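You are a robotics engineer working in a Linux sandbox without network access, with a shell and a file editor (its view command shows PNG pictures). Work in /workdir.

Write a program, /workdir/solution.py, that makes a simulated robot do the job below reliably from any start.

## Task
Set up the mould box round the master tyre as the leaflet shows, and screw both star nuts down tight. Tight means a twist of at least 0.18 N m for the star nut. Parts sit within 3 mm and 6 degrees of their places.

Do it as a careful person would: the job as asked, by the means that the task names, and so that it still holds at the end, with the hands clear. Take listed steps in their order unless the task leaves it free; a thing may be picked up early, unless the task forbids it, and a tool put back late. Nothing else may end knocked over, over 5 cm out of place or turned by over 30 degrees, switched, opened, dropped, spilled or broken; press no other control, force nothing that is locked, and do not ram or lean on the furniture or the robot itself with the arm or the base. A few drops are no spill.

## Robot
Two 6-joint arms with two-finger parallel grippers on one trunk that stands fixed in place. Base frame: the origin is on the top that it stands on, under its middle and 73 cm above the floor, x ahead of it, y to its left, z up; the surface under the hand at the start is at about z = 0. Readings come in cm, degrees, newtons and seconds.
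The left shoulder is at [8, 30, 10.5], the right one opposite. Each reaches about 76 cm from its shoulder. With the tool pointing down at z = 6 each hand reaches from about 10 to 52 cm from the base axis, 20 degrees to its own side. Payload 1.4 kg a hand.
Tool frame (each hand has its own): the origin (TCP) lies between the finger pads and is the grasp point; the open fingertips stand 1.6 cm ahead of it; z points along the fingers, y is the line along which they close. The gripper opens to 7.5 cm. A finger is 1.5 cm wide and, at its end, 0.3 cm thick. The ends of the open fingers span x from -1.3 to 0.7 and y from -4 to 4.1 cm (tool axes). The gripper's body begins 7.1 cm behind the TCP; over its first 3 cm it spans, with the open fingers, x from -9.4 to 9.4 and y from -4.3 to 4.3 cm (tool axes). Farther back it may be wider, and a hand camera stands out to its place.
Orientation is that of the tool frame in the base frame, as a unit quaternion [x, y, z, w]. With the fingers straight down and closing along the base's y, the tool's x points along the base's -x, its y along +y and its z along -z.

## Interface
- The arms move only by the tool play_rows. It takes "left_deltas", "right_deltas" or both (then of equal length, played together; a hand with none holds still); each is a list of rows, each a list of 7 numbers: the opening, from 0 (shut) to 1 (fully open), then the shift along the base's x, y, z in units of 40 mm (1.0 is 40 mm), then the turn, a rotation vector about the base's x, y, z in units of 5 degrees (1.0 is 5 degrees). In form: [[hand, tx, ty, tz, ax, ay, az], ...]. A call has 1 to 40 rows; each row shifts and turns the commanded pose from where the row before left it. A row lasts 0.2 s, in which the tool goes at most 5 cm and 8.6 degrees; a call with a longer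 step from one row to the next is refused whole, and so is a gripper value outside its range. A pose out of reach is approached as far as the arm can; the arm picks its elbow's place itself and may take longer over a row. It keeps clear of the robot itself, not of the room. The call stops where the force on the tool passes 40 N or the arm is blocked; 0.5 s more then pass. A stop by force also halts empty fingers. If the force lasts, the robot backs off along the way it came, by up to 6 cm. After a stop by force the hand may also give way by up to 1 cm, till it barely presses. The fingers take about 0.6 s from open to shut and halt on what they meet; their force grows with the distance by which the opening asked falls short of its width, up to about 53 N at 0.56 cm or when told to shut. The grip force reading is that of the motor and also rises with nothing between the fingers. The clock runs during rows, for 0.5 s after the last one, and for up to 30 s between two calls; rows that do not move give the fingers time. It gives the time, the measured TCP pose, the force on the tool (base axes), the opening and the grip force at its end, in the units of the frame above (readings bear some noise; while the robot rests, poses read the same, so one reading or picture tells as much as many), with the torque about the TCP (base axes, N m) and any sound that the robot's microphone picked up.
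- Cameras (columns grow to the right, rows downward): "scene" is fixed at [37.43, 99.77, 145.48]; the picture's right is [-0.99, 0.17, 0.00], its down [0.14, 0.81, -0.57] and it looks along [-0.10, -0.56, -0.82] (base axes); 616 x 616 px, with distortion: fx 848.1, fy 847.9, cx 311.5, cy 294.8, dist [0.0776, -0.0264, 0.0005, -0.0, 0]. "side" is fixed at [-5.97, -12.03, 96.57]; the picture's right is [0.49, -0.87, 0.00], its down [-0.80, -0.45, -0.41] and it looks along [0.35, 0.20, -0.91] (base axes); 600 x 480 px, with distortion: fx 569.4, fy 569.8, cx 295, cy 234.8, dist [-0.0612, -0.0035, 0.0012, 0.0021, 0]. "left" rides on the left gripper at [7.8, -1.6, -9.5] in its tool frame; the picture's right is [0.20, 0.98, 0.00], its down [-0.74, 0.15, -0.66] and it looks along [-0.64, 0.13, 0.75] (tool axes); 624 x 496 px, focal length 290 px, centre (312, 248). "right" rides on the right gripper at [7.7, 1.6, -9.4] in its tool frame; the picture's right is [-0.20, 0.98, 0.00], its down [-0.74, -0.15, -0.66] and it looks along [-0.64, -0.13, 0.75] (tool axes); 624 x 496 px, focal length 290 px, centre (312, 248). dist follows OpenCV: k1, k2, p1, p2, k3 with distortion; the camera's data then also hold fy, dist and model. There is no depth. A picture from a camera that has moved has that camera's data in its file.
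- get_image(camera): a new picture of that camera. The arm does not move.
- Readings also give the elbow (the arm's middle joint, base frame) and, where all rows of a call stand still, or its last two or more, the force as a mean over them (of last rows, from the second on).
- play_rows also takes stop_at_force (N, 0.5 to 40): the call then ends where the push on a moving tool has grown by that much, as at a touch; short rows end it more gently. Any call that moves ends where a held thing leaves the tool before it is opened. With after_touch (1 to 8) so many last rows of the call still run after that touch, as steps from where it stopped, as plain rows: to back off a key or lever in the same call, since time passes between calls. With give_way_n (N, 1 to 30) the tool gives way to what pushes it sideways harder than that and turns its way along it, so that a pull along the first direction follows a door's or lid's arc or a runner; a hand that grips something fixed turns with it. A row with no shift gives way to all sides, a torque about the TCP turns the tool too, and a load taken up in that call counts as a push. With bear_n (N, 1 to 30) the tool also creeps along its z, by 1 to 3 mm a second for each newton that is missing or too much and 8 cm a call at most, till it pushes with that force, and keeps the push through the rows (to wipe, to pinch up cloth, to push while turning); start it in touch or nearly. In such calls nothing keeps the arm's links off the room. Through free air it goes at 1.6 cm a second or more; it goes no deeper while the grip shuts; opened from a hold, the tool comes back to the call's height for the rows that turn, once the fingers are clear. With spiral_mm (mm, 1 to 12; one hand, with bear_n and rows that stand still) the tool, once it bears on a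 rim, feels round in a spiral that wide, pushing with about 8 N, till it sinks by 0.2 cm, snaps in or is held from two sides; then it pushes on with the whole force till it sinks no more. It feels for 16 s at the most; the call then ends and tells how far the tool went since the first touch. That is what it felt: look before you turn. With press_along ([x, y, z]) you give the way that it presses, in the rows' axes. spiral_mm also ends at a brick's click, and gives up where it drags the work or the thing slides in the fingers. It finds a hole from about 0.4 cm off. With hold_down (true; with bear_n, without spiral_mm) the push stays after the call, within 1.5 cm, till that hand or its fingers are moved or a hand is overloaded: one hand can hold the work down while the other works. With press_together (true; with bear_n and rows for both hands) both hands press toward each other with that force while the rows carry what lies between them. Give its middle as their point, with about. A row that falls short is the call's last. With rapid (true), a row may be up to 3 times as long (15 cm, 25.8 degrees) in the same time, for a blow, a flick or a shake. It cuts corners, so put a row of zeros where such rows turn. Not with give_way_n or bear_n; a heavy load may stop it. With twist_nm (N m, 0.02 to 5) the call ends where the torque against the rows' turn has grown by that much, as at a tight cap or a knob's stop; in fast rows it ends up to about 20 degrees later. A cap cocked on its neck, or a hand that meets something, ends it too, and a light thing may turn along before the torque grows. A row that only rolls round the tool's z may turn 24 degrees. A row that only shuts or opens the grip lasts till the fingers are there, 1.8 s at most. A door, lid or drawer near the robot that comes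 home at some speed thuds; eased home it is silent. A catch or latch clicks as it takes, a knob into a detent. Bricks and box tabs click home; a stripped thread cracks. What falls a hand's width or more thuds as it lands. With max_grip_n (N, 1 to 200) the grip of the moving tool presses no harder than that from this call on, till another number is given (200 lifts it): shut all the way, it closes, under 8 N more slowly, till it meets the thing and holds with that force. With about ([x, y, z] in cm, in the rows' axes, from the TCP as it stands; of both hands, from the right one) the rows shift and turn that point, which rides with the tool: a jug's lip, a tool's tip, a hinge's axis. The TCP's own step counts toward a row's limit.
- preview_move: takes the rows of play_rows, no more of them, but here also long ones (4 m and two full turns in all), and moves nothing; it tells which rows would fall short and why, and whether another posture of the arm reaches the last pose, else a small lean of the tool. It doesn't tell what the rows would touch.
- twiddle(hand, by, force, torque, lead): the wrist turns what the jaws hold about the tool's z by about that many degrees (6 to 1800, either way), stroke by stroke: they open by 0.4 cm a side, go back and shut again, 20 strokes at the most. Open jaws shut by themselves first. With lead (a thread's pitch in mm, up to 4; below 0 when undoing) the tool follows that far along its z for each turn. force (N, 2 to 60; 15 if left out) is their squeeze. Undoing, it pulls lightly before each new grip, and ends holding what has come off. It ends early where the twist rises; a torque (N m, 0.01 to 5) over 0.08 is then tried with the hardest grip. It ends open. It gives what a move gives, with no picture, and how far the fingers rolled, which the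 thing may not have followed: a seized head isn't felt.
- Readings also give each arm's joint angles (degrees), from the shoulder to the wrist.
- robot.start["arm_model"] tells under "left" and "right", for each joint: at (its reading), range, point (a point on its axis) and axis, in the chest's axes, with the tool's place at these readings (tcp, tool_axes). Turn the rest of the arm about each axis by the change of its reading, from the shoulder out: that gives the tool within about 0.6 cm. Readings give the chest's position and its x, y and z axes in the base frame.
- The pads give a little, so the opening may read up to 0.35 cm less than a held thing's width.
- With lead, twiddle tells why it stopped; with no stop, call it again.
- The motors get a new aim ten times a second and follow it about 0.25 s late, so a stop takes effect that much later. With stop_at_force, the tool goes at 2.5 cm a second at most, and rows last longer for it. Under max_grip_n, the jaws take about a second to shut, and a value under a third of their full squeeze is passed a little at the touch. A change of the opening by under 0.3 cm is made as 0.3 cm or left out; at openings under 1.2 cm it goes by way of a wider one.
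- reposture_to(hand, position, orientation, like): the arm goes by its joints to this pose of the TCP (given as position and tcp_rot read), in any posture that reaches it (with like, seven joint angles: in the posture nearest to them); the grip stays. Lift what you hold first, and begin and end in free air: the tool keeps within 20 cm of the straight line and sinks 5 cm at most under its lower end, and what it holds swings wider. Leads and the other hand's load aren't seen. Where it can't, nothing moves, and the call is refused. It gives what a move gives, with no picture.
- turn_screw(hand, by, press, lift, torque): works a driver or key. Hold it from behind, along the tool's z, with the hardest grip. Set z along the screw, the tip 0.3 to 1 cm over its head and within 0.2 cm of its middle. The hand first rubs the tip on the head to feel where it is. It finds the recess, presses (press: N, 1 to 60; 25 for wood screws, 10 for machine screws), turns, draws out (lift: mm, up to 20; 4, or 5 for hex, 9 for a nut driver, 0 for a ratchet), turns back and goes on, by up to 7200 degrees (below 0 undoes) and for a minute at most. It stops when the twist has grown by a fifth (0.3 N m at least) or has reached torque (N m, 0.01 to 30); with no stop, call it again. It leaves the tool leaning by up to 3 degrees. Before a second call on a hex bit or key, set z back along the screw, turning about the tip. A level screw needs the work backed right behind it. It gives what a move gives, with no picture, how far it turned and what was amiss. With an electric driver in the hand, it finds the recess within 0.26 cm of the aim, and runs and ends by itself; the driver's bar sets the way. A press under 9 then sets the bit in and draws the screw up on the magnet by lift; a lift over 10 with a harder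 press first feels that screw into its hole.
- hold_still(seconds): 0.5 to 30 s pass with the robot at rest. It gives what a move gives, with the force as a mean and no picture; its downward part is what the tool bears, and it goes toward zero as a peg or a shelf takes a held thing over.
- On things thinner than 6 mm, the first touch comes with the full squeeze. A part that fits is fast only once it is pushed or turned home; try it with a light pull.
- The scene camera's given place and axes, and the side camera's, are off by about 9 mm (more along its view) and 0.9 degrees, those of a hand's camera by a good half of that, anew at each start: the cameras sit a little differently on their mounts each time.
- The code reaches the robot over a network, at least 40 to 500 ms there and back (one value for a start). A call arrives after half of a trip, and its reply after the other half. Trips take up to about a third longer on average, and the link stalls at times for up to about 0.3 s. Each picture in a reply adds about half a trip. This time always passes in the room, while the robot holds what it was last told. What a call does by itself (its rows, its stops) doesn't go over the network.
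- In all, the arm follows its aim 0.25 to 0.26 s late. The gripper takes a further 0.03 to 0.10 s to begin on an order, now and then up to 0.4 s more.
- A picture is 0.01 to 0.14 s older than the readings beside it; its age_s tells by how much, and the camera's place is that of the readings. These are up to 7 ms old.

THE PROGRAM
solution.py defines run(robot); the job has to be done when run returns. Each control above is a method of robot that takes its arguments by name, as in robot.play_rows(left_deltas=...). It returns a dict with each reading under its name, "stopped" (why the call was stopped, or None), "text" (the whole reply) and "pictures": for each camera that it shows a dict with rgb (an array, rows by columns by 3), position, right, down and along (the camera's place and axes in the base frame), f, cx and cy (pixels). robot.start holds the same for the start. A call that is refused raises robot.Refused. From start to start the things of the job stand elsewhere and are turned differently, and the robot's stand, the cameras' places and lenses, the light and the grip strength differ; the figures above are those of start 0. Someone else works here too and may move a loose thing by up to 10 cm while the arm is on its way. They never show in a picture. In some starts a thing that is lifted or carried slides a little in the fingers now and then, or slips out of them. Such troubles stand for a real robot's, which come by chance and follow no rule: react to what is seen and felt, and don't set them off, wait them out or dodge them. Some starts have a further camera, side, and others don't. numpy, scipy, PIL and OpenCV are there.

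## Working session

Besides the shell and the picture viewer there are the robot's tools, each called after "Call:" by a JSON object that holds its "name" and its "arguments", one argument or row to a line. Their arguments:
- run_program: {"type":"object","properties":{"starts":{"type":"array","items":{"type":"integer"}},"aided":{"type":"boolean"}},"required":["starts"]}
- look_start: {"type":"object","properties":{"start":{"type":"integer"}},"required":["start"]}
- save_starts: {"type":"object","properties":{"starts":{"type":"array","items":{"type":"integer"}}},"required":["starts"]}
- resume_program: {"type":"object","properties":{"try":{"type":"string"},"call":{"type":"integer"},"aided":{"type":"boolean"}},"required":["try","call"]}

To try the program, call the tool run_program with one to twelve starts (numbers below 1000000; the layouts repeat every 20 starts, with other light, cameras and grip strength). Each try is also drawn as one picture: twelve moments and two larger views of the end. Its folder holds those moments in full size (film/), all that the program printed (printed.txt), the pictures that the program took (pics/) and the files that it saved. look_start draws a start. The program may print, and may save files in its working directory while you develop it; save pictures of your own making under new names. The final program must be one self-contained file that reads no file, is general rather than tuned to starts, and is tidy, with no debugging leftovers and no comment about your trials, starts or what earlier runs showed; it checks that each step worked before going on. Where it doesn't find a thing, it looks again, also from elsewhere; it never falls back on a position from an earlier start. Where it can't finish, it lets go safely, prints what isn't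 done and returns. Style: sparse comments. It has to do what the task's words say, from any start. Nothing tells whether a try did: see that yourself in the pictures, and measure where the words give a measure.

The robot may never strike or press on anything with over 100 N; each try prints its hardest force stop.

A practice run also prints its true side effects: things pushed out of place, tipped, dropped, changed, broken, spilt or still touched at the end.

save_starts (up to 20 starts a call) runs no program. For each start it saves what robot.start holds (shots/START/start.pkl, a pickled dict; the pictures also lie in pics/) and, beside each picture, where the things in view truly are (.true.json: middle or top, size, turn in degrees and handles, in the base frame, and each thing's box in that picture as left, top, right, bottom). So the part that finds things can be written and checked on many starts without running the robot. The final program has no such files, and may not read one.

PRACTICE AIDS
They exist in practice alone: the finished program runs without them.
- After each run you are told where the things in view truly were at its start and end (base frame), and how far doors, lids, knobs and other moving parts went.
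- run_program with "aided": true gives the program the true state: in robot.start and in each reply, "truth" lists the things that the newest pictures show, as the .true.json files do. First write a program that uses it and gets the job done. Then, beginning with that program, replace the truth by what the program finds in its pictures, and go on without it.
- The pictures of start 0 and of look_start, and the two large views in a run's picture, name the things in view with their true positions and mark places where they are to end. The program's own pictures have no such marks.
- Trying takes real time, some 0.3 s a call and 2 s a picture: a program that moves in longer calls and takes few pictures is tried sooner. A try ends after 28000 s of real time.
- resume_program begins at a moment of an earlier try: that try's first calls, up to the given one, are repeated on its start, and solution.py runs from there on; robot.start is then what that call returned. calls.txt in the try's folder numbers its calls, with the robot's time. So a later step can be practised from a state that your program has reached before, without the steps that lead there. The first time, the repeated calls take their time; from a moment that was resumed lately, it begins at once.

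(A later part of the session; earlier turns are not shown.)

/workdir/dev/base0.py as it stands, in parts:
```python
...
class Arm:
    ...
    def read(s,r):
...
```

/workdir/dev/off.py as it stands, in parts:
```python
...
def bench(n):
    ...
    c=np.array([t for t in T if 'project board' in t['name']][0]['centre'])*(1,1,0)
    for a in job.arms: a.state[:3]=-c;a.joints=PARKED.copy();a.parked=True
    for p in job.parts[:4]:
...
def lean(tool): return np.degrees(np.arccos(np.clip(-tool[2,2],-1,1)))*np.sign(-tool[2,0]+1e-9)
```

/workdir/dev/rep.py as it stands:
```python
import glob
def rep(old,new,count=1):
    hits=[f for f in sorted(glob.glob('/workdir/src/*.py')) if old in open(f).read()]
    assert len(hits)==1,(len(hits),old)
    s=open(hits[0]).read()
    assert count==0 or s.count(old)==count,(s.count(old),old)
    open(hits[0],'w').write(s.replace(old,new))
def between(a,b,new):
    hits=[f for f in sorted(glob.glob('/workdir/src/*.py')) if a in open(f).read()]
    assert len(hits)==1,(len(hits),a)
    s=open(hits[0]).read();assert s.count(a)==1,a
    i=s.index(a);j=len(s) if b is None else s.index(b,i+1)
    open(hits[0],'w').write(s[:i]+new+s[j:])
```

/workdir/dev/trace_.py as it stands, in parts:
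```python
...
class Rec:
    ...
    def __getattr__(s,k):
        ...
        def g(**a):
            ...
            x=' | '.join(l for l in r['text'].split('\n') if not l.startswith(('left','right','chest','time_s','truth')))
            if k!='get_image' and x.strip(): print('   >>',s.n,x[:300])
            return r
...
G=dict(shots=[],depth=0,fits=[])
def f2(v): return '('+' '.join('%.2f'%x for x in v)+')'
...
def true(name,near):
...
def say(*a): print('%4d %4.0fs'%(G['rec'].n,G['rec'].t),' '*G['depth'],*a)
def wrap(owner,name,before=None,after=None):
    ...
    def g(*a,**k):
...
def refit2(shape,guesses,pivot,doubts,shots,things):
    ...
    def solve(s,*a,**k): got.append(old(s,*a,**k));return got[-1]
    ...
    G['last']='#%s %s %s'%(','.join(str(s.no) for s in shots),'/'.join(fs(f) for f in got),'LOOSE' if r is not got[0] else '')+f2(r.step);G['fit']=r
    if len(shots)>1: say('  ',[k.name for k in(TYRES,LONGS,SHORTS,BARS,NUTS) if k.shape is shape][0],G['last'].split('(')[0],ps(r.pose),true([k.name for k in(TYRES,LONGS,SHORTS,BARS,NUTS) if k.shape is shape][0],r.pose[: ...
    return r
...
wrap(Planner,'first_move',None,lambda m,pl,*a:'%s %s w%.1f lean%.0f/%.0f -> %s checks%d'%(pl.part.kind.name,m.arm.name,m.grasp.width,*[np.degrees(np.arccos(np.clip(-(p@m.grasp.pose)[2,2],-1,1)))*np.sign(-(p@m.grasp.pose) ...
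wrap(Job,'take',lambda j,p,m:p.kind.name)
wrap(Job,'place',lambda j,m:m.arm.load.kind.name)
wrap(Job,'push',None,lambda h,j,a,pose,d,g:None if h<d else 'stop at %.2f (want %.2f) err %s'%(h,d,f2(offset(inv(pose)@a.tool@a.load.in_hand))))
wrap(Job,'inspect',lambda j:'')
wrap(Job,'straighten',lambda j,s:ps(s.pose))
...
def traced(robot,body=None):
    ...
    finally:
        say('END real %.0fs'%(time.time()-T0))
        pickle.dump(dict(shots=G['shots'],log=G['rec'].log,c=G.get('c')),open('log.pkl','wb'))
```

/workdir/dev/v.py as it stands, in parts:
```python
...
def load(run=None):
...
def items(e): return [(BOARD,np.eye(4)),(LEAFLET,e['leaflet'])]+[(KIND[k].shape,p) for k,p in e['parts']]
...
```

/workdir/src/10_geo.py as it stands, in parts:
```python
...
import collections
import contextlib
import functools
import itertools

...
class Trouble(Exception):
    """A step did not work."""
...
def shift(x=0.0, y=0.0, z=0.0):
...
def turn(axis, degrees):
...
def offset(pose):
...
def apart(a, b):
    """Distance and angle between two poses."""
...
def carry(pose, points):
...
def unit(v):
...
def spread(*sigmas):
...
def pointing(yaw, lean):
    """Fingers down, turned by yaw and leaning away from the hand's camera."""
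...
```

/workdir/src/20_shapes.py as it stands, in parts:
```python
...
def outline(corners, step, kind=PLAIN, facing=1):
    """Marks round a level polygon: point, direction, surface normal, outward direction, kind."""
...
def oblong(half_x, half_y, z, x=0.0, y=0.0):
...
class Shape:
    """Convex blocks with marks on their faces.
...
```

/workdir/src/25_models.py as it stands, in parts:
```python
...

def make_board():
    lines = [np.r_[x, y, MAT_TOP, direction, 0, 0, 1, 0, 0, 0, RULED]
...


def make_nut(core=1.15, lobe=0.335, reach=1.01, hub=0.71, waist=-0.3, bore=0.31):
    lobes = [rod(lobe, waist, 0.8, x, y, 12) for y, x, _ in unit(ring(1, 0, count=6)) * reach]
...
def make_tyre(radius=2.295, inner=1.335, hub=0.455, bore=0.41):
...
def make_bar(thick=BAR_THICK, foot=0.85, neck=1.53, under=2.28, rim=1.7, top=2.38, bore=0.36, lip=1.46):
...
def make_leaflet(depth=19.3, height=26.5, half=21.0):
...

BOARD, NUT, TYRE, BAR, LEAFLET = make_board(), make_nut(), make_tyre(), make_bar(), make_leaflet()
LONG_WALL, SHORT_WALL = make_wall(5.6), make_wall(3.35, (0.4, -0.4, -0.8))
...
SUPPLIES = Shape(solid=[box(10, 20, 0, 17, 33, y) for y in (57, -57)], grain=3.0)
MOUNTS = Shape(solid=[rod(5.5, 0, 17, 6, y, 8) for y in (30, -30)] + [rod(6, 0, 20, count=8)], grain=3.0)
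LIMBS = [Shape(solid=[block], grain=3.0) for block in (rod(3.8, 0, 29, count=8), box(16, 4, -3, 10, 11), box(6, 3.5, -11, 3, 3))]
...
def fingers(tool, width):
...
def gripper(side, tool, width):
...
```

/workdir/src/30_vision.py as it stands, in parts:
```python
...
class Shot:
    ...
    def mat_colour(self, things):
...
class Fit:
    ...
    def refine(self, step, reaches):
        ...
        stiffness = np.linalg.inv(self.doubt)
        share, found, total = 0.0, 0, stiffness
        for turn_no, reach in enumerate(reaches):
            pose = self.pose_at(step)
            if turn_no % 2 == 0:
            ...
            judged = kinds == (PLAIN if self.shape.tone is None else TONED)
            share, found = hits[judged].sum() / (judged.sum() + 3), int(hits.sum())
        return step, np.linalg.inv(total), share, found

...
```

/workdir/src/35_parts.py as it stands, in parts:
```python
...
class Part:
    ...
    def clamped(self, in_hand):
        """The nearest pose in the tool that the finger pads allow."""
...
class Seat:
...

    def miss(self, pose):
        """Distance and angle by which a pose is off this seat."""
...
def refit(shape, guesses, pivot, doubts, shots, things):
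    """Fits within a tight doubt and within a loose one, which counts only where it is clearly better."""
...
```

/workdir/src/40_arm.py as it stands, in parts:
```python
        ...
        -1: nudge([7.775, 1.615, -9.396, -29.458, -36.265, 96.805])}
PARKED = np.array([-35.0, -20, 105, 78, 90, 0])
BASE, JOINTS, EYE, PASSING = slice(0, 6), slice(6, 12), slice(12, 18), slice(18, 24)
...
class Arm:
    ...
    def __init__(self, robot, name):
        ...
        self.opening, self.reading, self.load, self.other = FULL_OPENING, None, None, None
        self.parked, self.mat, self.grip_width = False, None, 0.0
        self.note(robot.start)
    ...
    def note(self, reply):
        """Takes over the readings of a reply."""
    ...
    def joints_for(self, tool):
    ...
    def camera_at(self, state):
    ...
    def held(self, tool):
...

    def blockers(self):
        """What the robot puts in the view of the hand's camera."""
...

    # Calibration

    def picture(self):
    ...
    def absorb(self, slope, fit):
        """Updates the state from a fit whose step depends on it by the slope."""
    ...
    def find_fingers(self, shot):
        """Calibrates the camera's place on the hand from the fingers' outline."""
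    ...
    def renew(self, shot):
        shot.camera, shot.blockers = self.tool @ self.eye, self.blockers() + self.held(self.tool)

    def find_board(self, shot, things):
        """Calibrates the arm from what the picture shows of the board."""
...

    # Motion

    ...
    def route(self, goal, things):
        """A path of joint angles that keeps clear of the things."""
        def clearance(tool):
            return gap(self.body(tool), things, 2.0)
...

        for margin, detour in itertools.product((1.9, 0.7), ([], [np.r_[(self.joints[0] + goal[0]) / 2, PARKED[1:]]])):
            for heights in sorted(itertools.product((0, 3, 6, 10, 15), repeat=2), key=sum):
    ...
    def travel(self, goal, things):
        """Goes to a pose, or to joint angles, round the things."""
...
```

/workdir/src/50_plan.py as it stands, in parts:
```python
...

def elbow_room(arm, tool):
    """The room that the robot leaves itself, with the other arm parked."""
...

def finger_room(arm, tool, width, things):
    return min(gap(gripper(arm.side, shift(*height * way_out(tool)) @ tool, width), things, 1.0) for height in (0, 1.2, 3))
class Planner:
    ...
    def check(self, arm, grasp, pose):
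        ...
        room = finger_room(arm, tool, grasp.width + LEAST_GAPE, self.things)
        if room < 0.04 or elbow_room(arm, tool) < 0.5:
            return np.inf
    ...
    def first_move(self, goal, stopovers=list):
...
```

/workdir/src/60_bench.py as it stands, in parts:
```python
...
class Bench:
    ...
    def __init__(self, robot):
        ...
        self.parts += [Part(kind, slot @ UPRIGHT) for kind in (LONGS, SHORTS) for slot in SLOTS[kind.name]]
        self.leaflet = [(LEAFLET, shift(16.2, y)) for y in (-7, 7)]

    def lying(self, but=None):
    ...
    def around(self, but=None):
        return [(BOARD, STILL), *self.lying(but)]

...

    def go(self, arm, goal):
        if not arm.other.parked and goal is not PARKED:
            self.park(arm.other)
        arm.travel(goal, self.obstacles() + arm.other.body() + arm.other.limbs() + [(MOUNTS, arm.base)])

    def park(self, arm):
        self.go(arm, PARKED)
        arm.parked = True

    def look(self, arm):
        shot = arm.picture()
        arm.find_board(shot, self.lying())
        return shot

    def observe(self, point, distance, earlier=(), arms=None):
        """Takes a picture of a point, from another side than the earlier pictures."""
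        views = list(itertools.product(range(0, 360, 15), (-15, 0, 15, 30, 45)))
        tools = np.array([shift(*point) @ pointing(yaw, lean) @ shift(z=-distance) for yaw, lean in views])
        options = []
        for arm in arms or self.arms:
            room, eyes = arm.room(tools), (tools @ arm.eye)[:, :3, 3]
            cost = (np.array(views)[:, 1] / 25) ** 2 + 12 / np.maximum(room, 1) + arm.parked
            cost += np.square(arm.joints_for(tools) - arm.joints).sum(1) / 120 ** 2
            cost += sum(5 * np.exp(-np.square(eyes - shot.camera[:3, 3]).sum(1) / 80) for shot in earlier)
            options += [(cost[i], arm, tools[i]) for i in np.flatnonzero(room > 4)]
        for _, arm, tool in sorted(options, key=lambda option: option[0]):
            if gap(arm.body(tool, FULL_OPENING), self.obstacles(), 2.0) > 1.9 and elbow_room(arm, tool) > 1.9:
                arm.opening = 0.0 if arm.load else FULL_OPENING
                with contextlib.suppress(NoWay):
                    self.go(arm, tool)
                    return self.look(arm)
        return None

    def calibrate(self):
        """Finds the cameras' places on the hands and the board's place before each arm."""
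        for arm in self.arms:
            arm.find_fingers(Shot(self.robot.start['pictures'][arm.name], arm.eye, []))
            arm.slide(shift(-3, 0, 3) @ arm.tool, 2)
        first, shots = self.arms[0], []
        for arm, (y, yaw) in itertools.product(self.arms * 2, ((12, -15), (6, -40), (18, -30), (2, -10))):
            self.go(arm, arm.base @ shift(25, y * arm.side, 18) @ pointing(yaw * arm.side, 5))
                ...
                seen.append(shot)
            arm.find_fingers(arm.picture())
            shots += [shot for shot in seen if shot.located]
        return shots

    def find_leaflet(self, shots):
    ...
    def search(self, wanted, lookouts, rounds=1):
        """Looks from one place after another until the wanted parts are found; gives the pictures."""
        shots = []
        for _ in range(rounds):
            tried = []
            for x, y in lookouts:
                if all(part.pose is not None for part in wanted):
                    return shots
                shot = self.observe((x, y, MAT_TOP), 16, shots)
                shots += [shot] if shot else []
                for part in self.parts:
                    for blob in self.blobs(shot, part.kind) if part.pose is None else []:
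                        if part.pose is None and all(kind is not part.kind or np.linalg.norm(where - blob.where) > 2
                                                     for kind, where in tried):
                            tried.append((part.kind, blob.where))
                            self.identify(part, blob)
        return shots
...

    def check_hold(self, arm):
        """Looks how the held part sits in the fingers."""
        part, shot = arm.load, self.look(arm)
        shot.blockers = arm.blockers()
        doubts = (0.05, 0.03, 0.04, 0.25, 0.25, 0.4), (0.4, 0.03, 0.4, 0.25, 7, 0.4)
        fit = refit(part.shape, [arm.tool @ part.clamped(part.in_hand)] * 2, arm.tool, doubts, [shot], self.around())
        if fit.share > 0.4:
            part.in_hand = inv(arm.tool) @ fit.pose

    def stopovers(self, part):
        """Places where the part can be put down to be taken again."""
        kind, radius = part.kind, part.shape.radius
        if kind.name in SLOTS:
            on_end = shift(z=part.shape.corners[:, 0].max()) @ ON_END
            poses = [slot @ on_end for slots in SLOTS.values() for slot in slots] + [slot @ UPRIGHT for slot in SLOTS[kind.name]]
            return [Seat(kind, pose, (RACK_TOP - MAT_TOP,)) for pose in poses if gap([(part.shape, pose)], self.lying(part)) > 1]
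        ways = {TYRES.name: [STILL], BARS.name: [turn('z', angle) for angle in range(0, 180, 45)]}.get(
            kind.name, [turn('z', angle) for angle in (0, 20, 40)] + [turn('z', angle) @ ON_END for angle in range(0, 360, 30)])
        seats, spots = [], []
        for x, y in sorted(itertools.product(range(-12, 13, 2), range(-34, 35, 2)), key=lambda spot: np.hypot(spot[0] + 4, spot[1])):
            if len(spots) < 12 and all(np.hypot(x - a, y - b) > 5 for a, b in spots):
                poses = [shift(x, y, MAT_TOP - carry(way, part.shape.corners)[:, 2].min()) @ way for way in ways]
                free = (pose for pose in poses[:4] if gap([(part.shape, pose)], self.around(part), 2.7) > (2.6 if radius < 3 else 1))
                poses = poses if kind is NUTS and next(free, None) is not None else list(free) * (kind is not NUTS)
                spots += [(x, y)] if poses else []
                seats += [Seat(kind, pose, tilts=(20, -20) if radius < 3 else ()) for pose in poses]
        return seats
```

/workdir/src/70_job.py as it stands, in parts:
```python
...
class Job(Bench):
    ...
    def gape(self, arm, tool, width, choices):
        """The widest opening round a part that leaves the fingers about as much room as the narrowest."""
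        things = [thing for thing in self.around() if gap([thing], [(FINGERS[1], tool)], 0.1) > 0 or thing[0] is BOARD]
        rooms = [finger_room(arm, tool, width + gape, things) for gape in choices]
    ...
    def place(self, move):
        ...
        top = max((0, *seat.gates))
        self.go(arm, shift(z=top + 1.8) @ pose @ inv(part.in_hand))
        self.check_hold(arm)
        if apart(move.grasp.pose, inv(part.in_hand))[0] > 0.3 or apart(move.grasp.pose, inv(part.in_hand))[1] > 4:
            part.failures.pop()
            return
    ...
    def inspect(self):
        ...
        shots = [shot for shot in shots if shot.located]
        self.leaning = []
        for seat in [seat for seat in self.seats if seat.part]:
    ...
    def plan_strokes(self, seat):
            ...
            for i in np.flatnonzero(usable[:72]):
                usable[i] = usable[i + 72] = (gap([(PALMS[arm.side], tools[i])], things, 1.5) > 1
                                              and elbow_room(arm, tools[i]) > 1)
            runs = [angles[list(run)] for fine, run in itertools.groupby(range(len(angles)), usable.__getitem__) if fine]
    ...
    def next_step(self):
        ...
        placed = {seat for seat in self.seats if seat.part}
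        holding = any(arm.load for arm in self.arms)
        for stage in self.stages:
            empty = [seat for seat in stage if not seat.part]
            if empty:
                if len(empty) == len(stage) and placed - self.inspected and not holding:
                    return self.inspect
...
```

```bash
cd /workdir/dev; python - <<'E'
from rep import *
between("def make_board():","def make_nut(",'''def moved_marks(pose, marks):
    turned = marks[:, 3:12].reshape(-1, 3) @ pose[:3, :3].T
    return np.c_[carry(pose, marks[:, :3]), turned.reshape(-1, 9), marks[:, 12]]


def make_board(plate=STILL, mat=True):
    """The base plate at a pose and the mat with its racks; either may be left out."""
    drawn, solid, marks = [], [], []
    if plate is not None:
        drawn += [carry(plate, rod(0.29, PLATE_TOP, STUD_TOP - 0.1, y=y, count=12)) for y in (STUD_Y, -STUD_Y)]
        solid += [carry(plate, block) for block in (box(5.8, 8.8, MAT_TOP, PLATE_TOP), rod(0.39, PLATE_TOP, PIN_TOP, count=8),
                                                    rod(0.8, PLATE_TOP, COLLAR_TOP, count=8))]
        grooves = [outline(oblong(GROOVE_X + side, GROOVE_Y + side, PLATE_TOP), 0.45) for side in (0.335, -0.335)]
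        marks += [moved_marks(plate, np.vstack([outline(oblong(5.81, 8.81, PLATE_TOP), 0.35, TONED), *grooves]))]
    if mat:
        for half, y in ((7.01, LONG_RACK_Y), (4.3, SHORT_RACK_Y)):
            solid += [box(5.27, half, MAT_TOP, RACK_TOP, RACK_X, y)]
            marks += [outline(oblong(5.27, half, RACK_TOP, RACK_X, y), 0.45, TONED)]
        solid += [box(0.4, 1.7, MAT_TOP, REST_TOP, x, -18.5) for x in (0.53, 9.53)]
        marks += [outline(oblong(16, 38, MAT_TOP), 1.5)]
        marks += [np.r_[x, y, MAT_TOP, direction, 0, 0, 1, 0, 0, 0, RULED] for i in range(-7, 8) for j in range(-18, 19)
                  for x, y, direction in ((2 * i, 2 * j + 1, (0, 1, 0)), (2 * i + 1, 2 * j, (1, 0, 0)))]
    return Shape(drawn, solid, marks, tone=(0.8, 0.5, 0.3), step=0.4, rims=PLAIN)


''')
rep("BOARD, NUT, TYRE, BAR, LEAFLET = make_board(), make_nut(), make_tyre(), make_bar(), make_leaflet()",
    "BOARD, PLATE, MAT = make_board(), make_board(mat=False), make_board(None)\nNUT, TYRE, BAR, LEAFLET = make_nut(), make_tyre(), make_bar(), make_leaflet()")
rep("MOUNTS = Shape(","ROOM = Shape(solid=[box(45, 2, 0, 60, -5, -60), box(2, 60, 0, 60, 40)], grain=30.0)\nMOUNTS = Shape(")
# fit keeps the count of judged edges
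rep("        share, found, total = 0.0, 0, stiffness\n","        share, found, total = 0.0, 0, stiffness\n        self.judged = 0\n")
rep("            share, found = hits[judged].sum() / (judged.sum() + 3), int(hits.sum())\n","            share, found, self.judged = hits[judged].sum() / (judged.sum() + 3), int(hits.sum()), judged.sum()\n")
between("    def find_board(self","    # Motion",'''    def find_board(self, shot, board, things):
        """Calibrates the arm from what the picture shows of the board."""
        slope = np.array([offset(inv(self.camera_at(self.state + 0.01 * e)) @ shot.camera) for e in np.eye(24)]).T / 0.01
        for widening in (0, 30):
            wider = self.doubt.copy()
            wider[PASSING, PASSING] += widening * PASSING_DOUBT
            doubt = slope @ wider @ slope.T
            vague = np.sqrt(np.trace(doubt[:3, :3]) + 0.12 * np.trace(doubt[3:, 3:]))
            fit = Fit(board, STILL, shot.camera, doubt, [shot], things)
            if vague > 4:
                fit.solve(30000, 12, (9, 7, 5, 3.5, 2.5, 2, 1.5, 1.5))
            elif vague > 0.5:
                fit.solve(int(4000 * vague), 4 + vague, (9, 7, 5, 4, 3, 2.5, 2, 1.5))
            else:
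                fit.solve(0, reaches=(6, 4, 3, 2.5, 2, 1.5))
            certain = fit.share > 0.65 and fit.found > (120 if vague > 1 else 60)
            shot.located = fit.strain < 40 and (certain or vague < 0.5 and fit.judged < 25 and fit.found > 50)
            if shot.located or vague > 2:
                break
        if shot.located:
            fit.left = np.linalg.inv(0.4 * np.linalg.inv(fit.left) + 0.6 * np.linalg.inv(fit.doubt))
            camera, self.doubt = inv(fit.pose) @ shot.camera, wider
            self.absorb(slope, fit)
            gain = self.doubt @ slope.T @ np.linalg.inv(slope @ self.doubt @ slope.T)
            for _ in range(2):
                self.state += gain @ offset(inv(camera) @ self.camera_at(self.state))
            self.renew(shot)
            colour = shot.mat_colour([(board, STILL), *things])
            self.mat = self.mat if colour is None else colour
        shot.mat = self.mat
        shot.fit, shot.vague = fit, vague
        return shot.located

''')
rep("PARKED = np.array([-35.0, -20, 105, 78, 90, 0])","FOLDED = np.array([0.0, -20, 105, 78, 90, 0])")
rep("self.parked, self.mat, self.grip_width = False, None, 0.0","self.home, self.parked, self.mat, self.grip_width = FOLDED, False, None, 0.0")
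between("    def blockers(self)","    # Calibration",'''    def whole(self, joints=None):
        joints = self.joints if joints is None else joints
        return self.body(self.tool_at(joints)) + self.limbs(joints)

    def blockers(self):
        """What the robot itself puts in the view of the hand's camera."""
        other = self.other
        return [*fingers(self.tool, self.width), (RAIL, self.tool), *gripper(other.side, other.tool, other.width), *other.limbs()]

    def elbow_room(self, joints, others):
        """The room between this arm and itself, the walls and the pieces of the other arm."""
        palm, limbs = (PALMS[self.side], self.tool_at(joints)), self.limbs(joints)
        return min(gap([palm], [limbs[0], (MOUNTS, self.base)], 2.0), gap([palm, *limbs], [(ROOM, STILL)], 2.0),
                   gap([palm, *limbs[1:]], others, 4.0) - 2)

    def fits(self, tool, margin):
        """Whether the arm has room at a pose while the other one is parked."""
        return self.elbow_room(self.joints_for(tool), self.other.whole(self.other.home)) > margin

''')
rep("self.blockers() + self.held(self.tool)","self.blockers()\n        shot.blockers += self.held(self.tool) + self.other.held(self.other.tool)")
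between("        def clearance(tool):","        for margin, detour",'''        others = self.other.whole()

        def clearance(joints):
            return min(gap(self.body(self.tool_at(joints)), things + others, 2.0), self.elbow_room(joints, others))

        ends = [(self.tool_at(joints), clearance(joints)) for joints in (self.joints, goal)]

        def is_clear(joints, margin):
            tool = self.tool_at(joints)
            return clearance(joints) > min(margin, *(free - 0.25 + 0.05 * apart(tool, end)[0] for end, free in ends))

''')
rep("PARKED[1:]","FOLDED[1:]")
between("def elbow_room(arm, tool):","def finger_room","")
rep("if room < 0.04 or elbow_room(arm, tool) < 0.5:","if room < 0.04 or not arm.fits(tool, 0.5):")
rep('''(gap([(PALMS[arm.side], tools[i])], things, 1.5) > 1
                                              and elbow_room(arm, tools[i]) > 1)''','''gap([(PALMS[arm.side], tools[i])], things, 1.5) > 1 and arm.fits(tools[i], 1)''')
rep("        self.leaflet = [(LEAFLET, shift(16.2, y)) for y in (-7, 7)]","        self.leaflet = [(LEAFLET, shift(16.2, y)) for y in (-7, 7)]\n        self.plate, self.board = STILL, BOARD")
rep("return [(BOARD, STILL), *self.lying(but)]","return [(self.board, STILL), *self.lying(but)]")
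between("    def go(self","    def calibrate",'''    def go(self, arm, goal):
        if not arm.other.parked:
            self.park(arm.other)
        arm.travel(goal, self.obstacles() + [(MOUNTS, arm.base)])

    def park(self, arm):
        arm.travel(arm.home, self.obstacles() + [(MOUNTS, arm.base)])
        arm.parked = True

    def look(self, arm):
        shot = arm.picture()
        arm.find_board(shot, self.board, self.lying())
        return shot

    def observe(self, point, distance, earlier=(), arms=None):
        """Takes a picture of a point, from another side than the earlier pictures."""
        views = list(itertools.product(range(0, 360, 15), (-15, 0, 15, 30, 45)))
        tools = np.array([shift(*point) @ pointing(yaw, lean) @ shift(z=-distance) for yaw, lean in views])
        options = []
        for arm in arms or [arm for arm in self.arms if not arm.load]:
            room, eyes = arm.room(tools), (tools @ arm.eye)[:, :3, 3]
            cost = (np.array(views)[:, 1] / 25) ** 2 + 12 / np.maximum(room, 1) + arm.parked
            cost += np.square(arm.joints_for(tools) - arm.joints).sum(1) / 120 ** 2
            cost += sum(5 * np.exp(-np.square(eyes - shot.camera[:3, 3]).sum(1) / 80) for shot in earlier)
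            options += [(cost[i], arm, tools[i]) for i in np.flatnonzero(room > 4)]
        for _, arm, tool in sorted(options, key=lambda option: option[0]):
            if gap(arm.body(tool, FULL_OPENING), self.obstacles(), 2.0) > 1.9 and arm.fits(tool, 1.9):
                arm.opening = FULL_OPENING
                with contextlib.suppress(NoWay):
                    self.go(arm, tool)
                    return self.look(arm)
        return None

    def post_watcher(self, holder, goal):
        """Brings the other hand's camera to face a held wall, which the holder's own sees only edge on."""
        arm, here = holder.other, holder.tool @ holder.load.in_hand
        views = np.array(list(itertools.product(range(0, 360, 20), range(-30, 61, 15), range(-60, 61, 15), (13, 17))))
        point = (here[:3, 3] + goal[:3, 3]) / 2
        tools = np.array([shift(*point) @ pointing(yaw, lean) @ turn('x', sway) @ shift(z=-far) for yaw, lean, sway, far in views])
        room, sights = arm.room(tools), (tools @ arm.eye)[:, :3, 3] - point
        facing, height = abs(unit(sights) @ here[:3, 1]), unit(sights)[:, 2]
        cost = 10 * (0.8 - facing) ** 2 + 10 * (0.55 - height) ** 2 + np.linalg.norm(sights, axis=1) / 10 + 8 / np.maximum(room, 1)
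        others = holder.whole() + holder.whole(holder.joints_for(goal @ inv(holder.load.in_hand)))
        arm.opening, things = FULL_OPENING, self.obstacles()
        for i in sorted(np.flatnonzero((room > 4) & (facing > 0.45) & (height > 0.3)), key=cost.__getitem__)[:150]:
            body = arm.body(tools[i], FULL_OPENING)
            if gap(body, things, 2.0) > 1.9 and gap(body, others, 3.0) > 2.9 and arm.elbow_room(arm.joints_for(tools[i]), others) > 1.9:
                with contextlib.suppress(NoWay):
                    return arm.travel(tools[i], things + [(MOUNTS, arm.base)])
        return None

''')
rep('''            arm.find_fingers(arm.picture())
''','''            arm.find_fingers(arm.picture())
            homes = (np.r_[heading, FOLDED[1:]] for heading in range(-35, 0, 5))
            arm.home = next((home for home in homes if gap(arm.whole(home), [(ROOM, STILL)]) > 3), FOLDED)
''')
between("    def check_hold","    def stopovers",'''    def check_hold(self, arm):
        """Looks how the held part sits in the fingers, with the other hand's camera too if that is watching."""
        part, shots = arm.load, []
        for viewer in [arm] if arm.other.parked else [arm.other, arm]:
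            shots.append(self.look(viewer))
            shots[-1].blockers = viewer.blockers()
        sure = 0.05 * len(shots)
        doubts = (sure, 0.03, sure, 0.25, 6 * sure, 0.4), (0.4, 0.03, 0.4, 0.25, 7, 0.4)
        fit = refit(part.shape, [arm.tool @ part.clamped(part.in_hand)] * 2, arm.tool, doubts, shots, self.around())
        if fit.share > 0.4:
            part.in_hand = inv(arm.tool) @ fit.pose

    def follow_plate(self, shots):
        """Measures the base plate against the mat; gives how it has moved, if it has."""
        views = []
        for shot in shots:
            doubt = spread(0.25, 0.25, 0.25, 0.5, 0.5, 0.5)
            fit = Fit(MAT, STILL, shot.camera, doubt, [shot], [(PLATE, self.plate), *self.lying()]).solve(reaches=(7, 4, 4, 3, 2, 1.5))
            views.append(copy.copy(shot))
            views[-1].camera = inv(fit.pose) @ shot.camera
        fit = Fit(PLATE, self.plate, self.plate, spread(0.7, 0.7, 0.01, 0.01, 0.01, 5), views, self.lying()).solve(3000, 6)
        far, angle = apart(self.plate, fit.pose)
        if fit.share < 0.6 or far < 0.12 and angle < 0.6:
            return None
        move = fit.pose @ inv(self.plate)
        self.plate, self.board = fit.pose, make_board(fit.pose)
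        return move

''')
rep("import contextlib\n","import contextlib\nimport copy\n")
rep("or thing[0] is BOARD]","or thing[0] is self.board]")
rep('''        self.go(arm, shift(z=top + 1.8) @ pose @ inv(part.in_hand))
''','''        self.go(arm, shift(z=top + 1.8) @ pose @ inv(part.in_hand))
        if part.kind.name in SLOTS:
            self.post_watcher(arm, pose)
''')
rep('''    def miss(self, pose):''','''    def move(self, by):
        self.pose, self.variants = by @ self.pose, by @ self.variants
        if self.part:
            self.part.pose = by @ self.part.pose

    def miss(self, pose):''')
between("        shots = []\n        while sum(shot.located for shot in shots) < 2:","        self.leaning = []",'''        shots = []
        while sum(shot.located for shot in shots) < 2:
            shot = self.observe(carry(self.plate, (0, 0, GROOVE_FLOOR + WALL_HEIGHT)), 10, shots)
            if shot is None or len(shots) > 7:
                raise Trouble('the box could not be inspected')
            shots.append(shot)
            move = self.follow_plate(shots[-2:]) if len(shots) > 1 else None
            if move is not None:
                for seat in self.seats:
                    seat.move(move)
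                for shot in shots:
                    shot.located = False
        shots = [shot for shot in shots if shot.located]
''')
rep('''        holding = any(arm.load for arm in self.arms)
''','')
rep("placed - self.inspected and not holding:","placed - self.inspected:")
E
sed -i 's/PARKED.copy()/FOLDED.copy()/' off.py
python - <<'E'
s=open('/workdir/dev/trace_.py').read()
s=s.replace("wrap(Job,'take'","""wrap(Bench,'post_watcher',None,lambda r,j,h,g:'NONE' if h.other.parked else f2((h.other.tool@h.other.eye)[:3,3]-g[:3,3]))
wrap(Bench,'follow_plate',None,lambda r,j,s:None if r is None else 'MOVED '+f2(offset(j.plate))+true('base plate',np.zeros(3)))
import io
NAMES={id(v):k for k,v in vars(lib).items() if isinstance(v,(Shape,Kind)) or k=='STILL'}
class Pk(pickle.Pickler):
    def persistent_id(s,o): return 'robot' if isinstance(o,Rec) else NAMES.get(id(o))
class Un(pickle.Unpickler):
    def persistent_load(s,k): return G['rec'] if k=='robot' else getattr(lib,k)
def checkpoint(job):
    b=io.BytesIO();Pk(b).dump(job);G.setdefault('ck',{})[G['rec'].n]=b.getvalue()
def restore(run,n):
    D=pickle.load(open(glob.glob(f'/workdir/runs/{run}*')[0]+'/log.pkl','rb'));G['c']=D['c'];G['rec'].n=n
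    job=Un(io.BytesIO(D['ck'][n])).load()
    for a in job.arms: a.note(G['rec'].start);a.aim=a.reading
    job.survey=lambda:None
    return job
_ns=Job.next_step
def ns(job):
    if 'survey' not in vars(job): checkpoint(job)
    return _ns(job)
Job.next_step=ns
wrap(Job,'take'""",1)
s=s.replace("c=G.get('c'))","c=G.get('c'),ck=G.get('ck'))")
s=s.replace("    if len(shots)>1: say(","    if len(shots)>1 and G.get('insp'): say(")
s=s.replace("wrap(Job,'inspect',lambda j:'')","wrap(Job,'inspect',lambda j:G.update(insp=1) or '',lambda r,j:G.update(insp=0))")
s=s.replace("if k!='get_image' and x.strip(): print('   >>',s.n,x[:300])","if k!='get_image' and x.strip(): print('   >>',s.n,x.replace('; the commanded pose is now the measured one','')[:200])")
open('/workdir/dev/trace_.py','w').write(s)
E
cat > t3.py <<'E'
from off import *
for n in (0,2,10,3):
  job=bench(n)
  for a in job.arms:
    homes = (np.r_[heading, FOLDED[1:]] for heading in range(-35, 0, 5))
    a.home = next((home for home in homes if gap(a.whole(home), [(ROOM, STILL)]) > 3), FOLDED);a.joints=a.home
    a.travel=lambda goal,things,a=a:(a.route(a.joints_for(goal),things),print('   watch',(goal@a.eye)[:3,3],a.joints_for(goal).round()))
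  print(n,[a.home[0] for a in job.arms])
  for s,p in zip(job.seats[:5],[job.parts[0]]+job.parts[4:]):
    t=time.time();m=Planner(job.arms,p,job.obstacles(p)).first_move(s,lambda:job.stopovers(p))
    print(' ',p.kind.name,m.arm.name,'%.0f'%lean(m.end@m.grasp.pose),m.end[:3,3],'%.1fs'%(time.time()-t))
    if p.kind is not TYRES:
        a=m.arm;a.load=p;p.in_hand=inv(m.grasp.pose);a.width=.6;a.joints=a.joints_for(shift(z=max(m.seat.gates)+1.8)@m.end@m.grasp.pose)
        t=time.time();job.post_watcher(a,m.end);print('    %.1fs'%(time.time()-t));a.load=None;p.in_hand=None;a.joints=a.home
    s.part=p;p.pose=s.pose
E
python t3.py
```

```text
0 [np.float64(-35.0), np.float64(-15.0)]
  tyre left 0 [0.   0.   4.05] 0.4s
  long wall left 0 [3.7 0.  4.3] 0.0s
   watch [-17.93 -10.78  18.87] [ 58. -18. 128.  19. 101.  60.]
    0.5s
  long wall left 0 [-3.7  0.   4.3] 0.0s
    0.7s
  short wall left 40 [0.  5.3 4.3] 0.8s
   watch [ -3.76 -15.85  17.76] [32. 22. 94. 31. 35. 21.]
    0.3s
  short wall right 20 [ 0.  -5.3  4.3] 1.1s
   watch [-11.03  14.16  23.73] [-13.  -5. 124.  63.  29.  14.]
    0.4s
2 [np.float64(-35.0), np.float64(-5.0)]
  tyre left 0 [0.   0.   4.05] 0.3s
  long wall left 0 [3.7 0.  4.3] 0.1s
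   watch [-14.2   -9.24  18.2 ] [ 48.   2. 133. -14.  88.  89.]
    0.3s
  long wall left 0 [-3.7  0.   4.3] 0.1s
    0.6s
  short wall left 30 [0.  5.3 4.3] 0.2s
   watch [ -3.76 -15.85  17.76] [34. 38. 71. 36. 36. 24.]
    0.3s
  short wall right 30 [ 0.  -5.3  4.3] 0.4s
   watch [-12.27   8.68  22.41] [-17.  -6. 137.  36.  26.  49.]
    0.3s
10 [np.float64(-35.0), np.float64(-35.0)]
  tyre right 10 [0.   0.   4.05] 0.5s
  long wall left 20 [3.7 0.  4.3] 0.0s
   watch [-12.88 -11.69  17.97] [ 75. -10. 150.  -6. 142. -86.]
    1.4s
  long wall left 10 [-3.7  0.   4.3] 0.1s
   watch [-25.33 -10.78  18.87] [ 28. -50. 141.  38.  78.  41.]
    0.5s
  short wall right 20 [0.  5.3 4.3] 0.8s
   watch [-6.75 22.64 22.41] [  3.  12. 117.  37.  26.  48.]
    0.3s
  short wall right 20 [ 0.  -5.3  4.3] 1.2s
   watch [-3.75 15.86 17.78] [22. 30. 81. 50. 31.  4.]
    0.4s
3 [np.float64(-35.0), np.float64(-35.0)]
  tyre left 0 [0.   0.   4.05] 0.5s
  long wall left 10 [3.7 0.  4.3] 0.0s
   watch [-17.93 -10.78  18.87] [ 39. -37. 138.  27.  87.  48.]
    0.6s
  long wall left 10 [-3.7  0.   4.3] 0.0s
   watch [-25.33 -10.78  18.87] [ 62. -50. 141.  38. 104.  62.]
    0.8s
  short wall right 20 [0.  5.3 4.3] 1.2s
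   watch [-6.75 22.64 22.41] [ -7.   8. 122.  58.  26.  25.]
    0.2s
  short wall right 20 [ 0.  -5.3  4.3] 1.3s
   watch [-3.75 15.86 17.78] [18. 18. 98. 53. 29. -4.]
    0.3s
```

```bash
cd /workdir/dev; python - <<'E'
from rep import *
rep("key=cost.__getitem__)[:150]:","key=cost.__getitem__)[:600]:")
rep("(room > 4) & (facing > 0.45) & (height > 0.3)","(room > 4) & (facing > 0.35) & (height > 0.3)")
E
python t3.py | head -22
```

```text
0 [np.float64(-35.0), np.float64(-15.0)]
  tyre left 0 [0.   0.   4.05] 0.4s
  long wall left 0 [3.7 0.  4.3] 0.0s
   watch [-17.93 -10.78  18.87] [ 58. -18. 128.  19. 101.  60.]
    0.5s
  long wall left 0 [-3.7  0.   4.3] 0.0s
    0.9s
  short wall left 40 [0.  5.3 4.3] 1.0s
   watch [ -3.76 -15.85  17.76] [32. 22. 94. 31. 35. 21.]
    0.4s
  short wall right 20 [ 0.  -5.3  4.3] 1.1s
   watch [-11.03  14.16  23.73] [-13.  -5. 124.  63.  29.  14.]
    0.4s
2 [np.float64(-35.0), np.float64(-5.0)]
  tyre left 0 [0.   0.   4.05] 0.3s
  long wall left 0 [3.7 0.  4.3] 0.1s
   watch [-14.2   -9.24  18.2 ] [ 48.   2. 133. -14.  88.  89.]
    0.2s
  long wall left 0 [-3.7  0.   4.3] 0.1s
    0.8s
  short wall left 30 [0.  5.3 4.3] 0.2s
   watch [ -3.76 -15.85  17.76] [34. 38. 71. 36. 36. 24.]
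```

```bash
cd /workdir/dev; cat > t4.py <<'E'
from off import *
job=bench(0)
for a in job.arms: a.home=np.r_[-15.,FOLDED[1:]];a.joints=a.home
s=job.seats[2];p=job.parts[5];job.seats[1].part=job.parts[4];job.parts[4].pose=job.seats[1].pose
m=Planner(job.arms,p,job.obstacles(p)).first_move(s)
holder=m.arm;holder.load=p;p.in_hand=inv(m.grasp.pose);holder.width=.6;holder.joints=holder.joints_for(shift(z=2.6)@m.end@m.grasp.pose);goal=m.end
print(holder.joints,(holder.tool@holder.eye)[:3,3])
arm, here = holder.other, holder.tool @ holder.load.in_hand
views = np.array(list(itertools.product(range(0, 360, 20), range(-30, 61, 15), range(-60, 61, 15), (13, 17,21))))
point = (here[:3, 3] + goal[:3, 3]) / 2
tools = np.array([shift(*point) @ pointing(yaw, lean) @ turn('x', sway) @ shift(z=-far) for yaw, lean, sway, far in views])
room, sights = arm.room(tools), (tools @ arm.eye)[:, :3, 3] - point
facing, height = abs(unit(sights) @ here[:3, 1]), unit(sights)[:, 2]
cost = 10 * (0.8 - facing) ** 2 + 10 * (0.55 - height) ** 2 + np.linalg.norm(sights, axis=1) / 10 + 8 / np.maximum(room, 1)
others = holder.whole() + holder.whole(holder.joints_for(goal @ inv(holder.load.in_hand)))
I=sorted(np.flatnonzero((room > 4) & (facing > 0.35) & (height > 0.3)), key=cost.__getitem__);print(len(I))
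k=0
for n,i in enumerate(I):
    body=arm.body(tools[i],7.5);r=(gap(body,job.obstacles(),2),gap(body,others,3),arm.elbow_room(arm.joints_for(tools[i]),others))
    if n<8 or min(r)>1.5 and k<8: k+=min(r)>1.5;print(n,views[i],sights[i],'%.2f'%facing[i],np.array(r),arm.joints_for(tools[i]).round())
E
python t4.py
```

```text
[ 48.26  11.58  99.88  68.54  90.   -41.74] [-5.33  7.76 18.37]
256
0 [340  30 -30  13] [-19.17  -3.45  13.61] 0.81 [ 2.   -3.06 -3.24] [ 75.  -1. 106.  43. 118.  79.]
1 [  0  30 -30  13] [-16.83  -9.8   13.61] 0.71 [ 2.   -2.59 -3.69] [ 64.  -8. 114.  34. 100.  52.]
2 [340  30 -45  13] [-19.33  -8.6   10.82] 0.81 [ 2.    0.51 -1.48] [ 71. -18. 133.  16. 111.  68.]
3 [ 20  45 -15  13] [-18.37 -11.19  10.09] 0.77 [ 2.   -0.93 -1.97] [ 74.  -8. 117.  29. 113.  38.]
4 [40 45  0 13] [-17.38 -12.48  10.34] 0.73 [ 2.   -1.13 -2.21] [ 75.  -4. 111.  34. 114.  26.]
5 [340  15 -45  13] [-16.21  -9.74  14.39] 0.68 [ 2.   -1.15 -1.49] [ 58. -17. 129.  21.  92.  71.]
6 [  0  30 -15  13] [-17.76  -4.24  15.21] 0.75 [ 2.   -3.94 -5.87] [ 71.   9.  89.  57. 112.  62.]
7 [20 45  0 13] [-20.6   -5.78  10.34] 0.87 [ 2.   -1.37 -3.37] [ 82.   9.  95.  51. 129.  53.]
90 [340  30 -30  21] [-23.79  -6.02  19.61] 0.76 [2.   1.92 1.55] [ 83.  -6.  97.  62. 122.  87.]
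94 [60 45 15 21] [-21.15 -17.77  14.97] 0.67 [2.   3.   1.93] [ 86. -12. 107.  49. 122.  22.]
108 [340  15 -45  21] [-19.52 -14.55  19.85] 0.62 [2.   3.   1.55] [ 59. -30. 124.  39.  92.  71.]
118 [80 45 30 21] [-20.43 -20.3   12.54] 0.65 [2.   3.   1.58] [ 91. -17. 117.  41. 128.  10.]
132 [  0  30 -45  21] [-18.05 -20.35  15.72] 0.57 [2.   2.98 1.57] [ 49. -34. 131.  32.  78.  42.]
145 [320  15 -45  21] [-23.32  -7.    19.85] 0.74 [2. 3. 2.] [ 84. -21. 117.  48. 123. 107.]
164 [ 40  45 -15  21] [-16.29 -21.9   15.56] 0.52 [2.   2.97 2.  ] [ 60. -25. 117.  41.  90.  14.]
173 [340   0 -60  21] [-16.03 -21.32  16.6 ] 0.51 [2. 3. 2.] [ 29. -38. 147.  18.  56.  67.]
```

```bash
cd /workdir; ls; wc -l src/*; cat solution.py; ls runs | tail -5
```

```text
dev
old
pics
runs
shots
solution.py
src
start0
summ.py
tmp
  142 src/10_geo.py
  114 src/20_shapes.py
  118 src/25_models.py
  201 src/30_vision.py
  221 src/35_parts.py
  274 src/40_arm.py
  110 src/50_plan.py
  217 src/60_bench.py
  312 src/70_job.py
 1709 total
import sys; sys.path.insert(0,'/workdir/dev')
from trace_ import *
def run(robot): traced(robot)
018_start3
019_start3
020_start0
021_start0
022_start0
```

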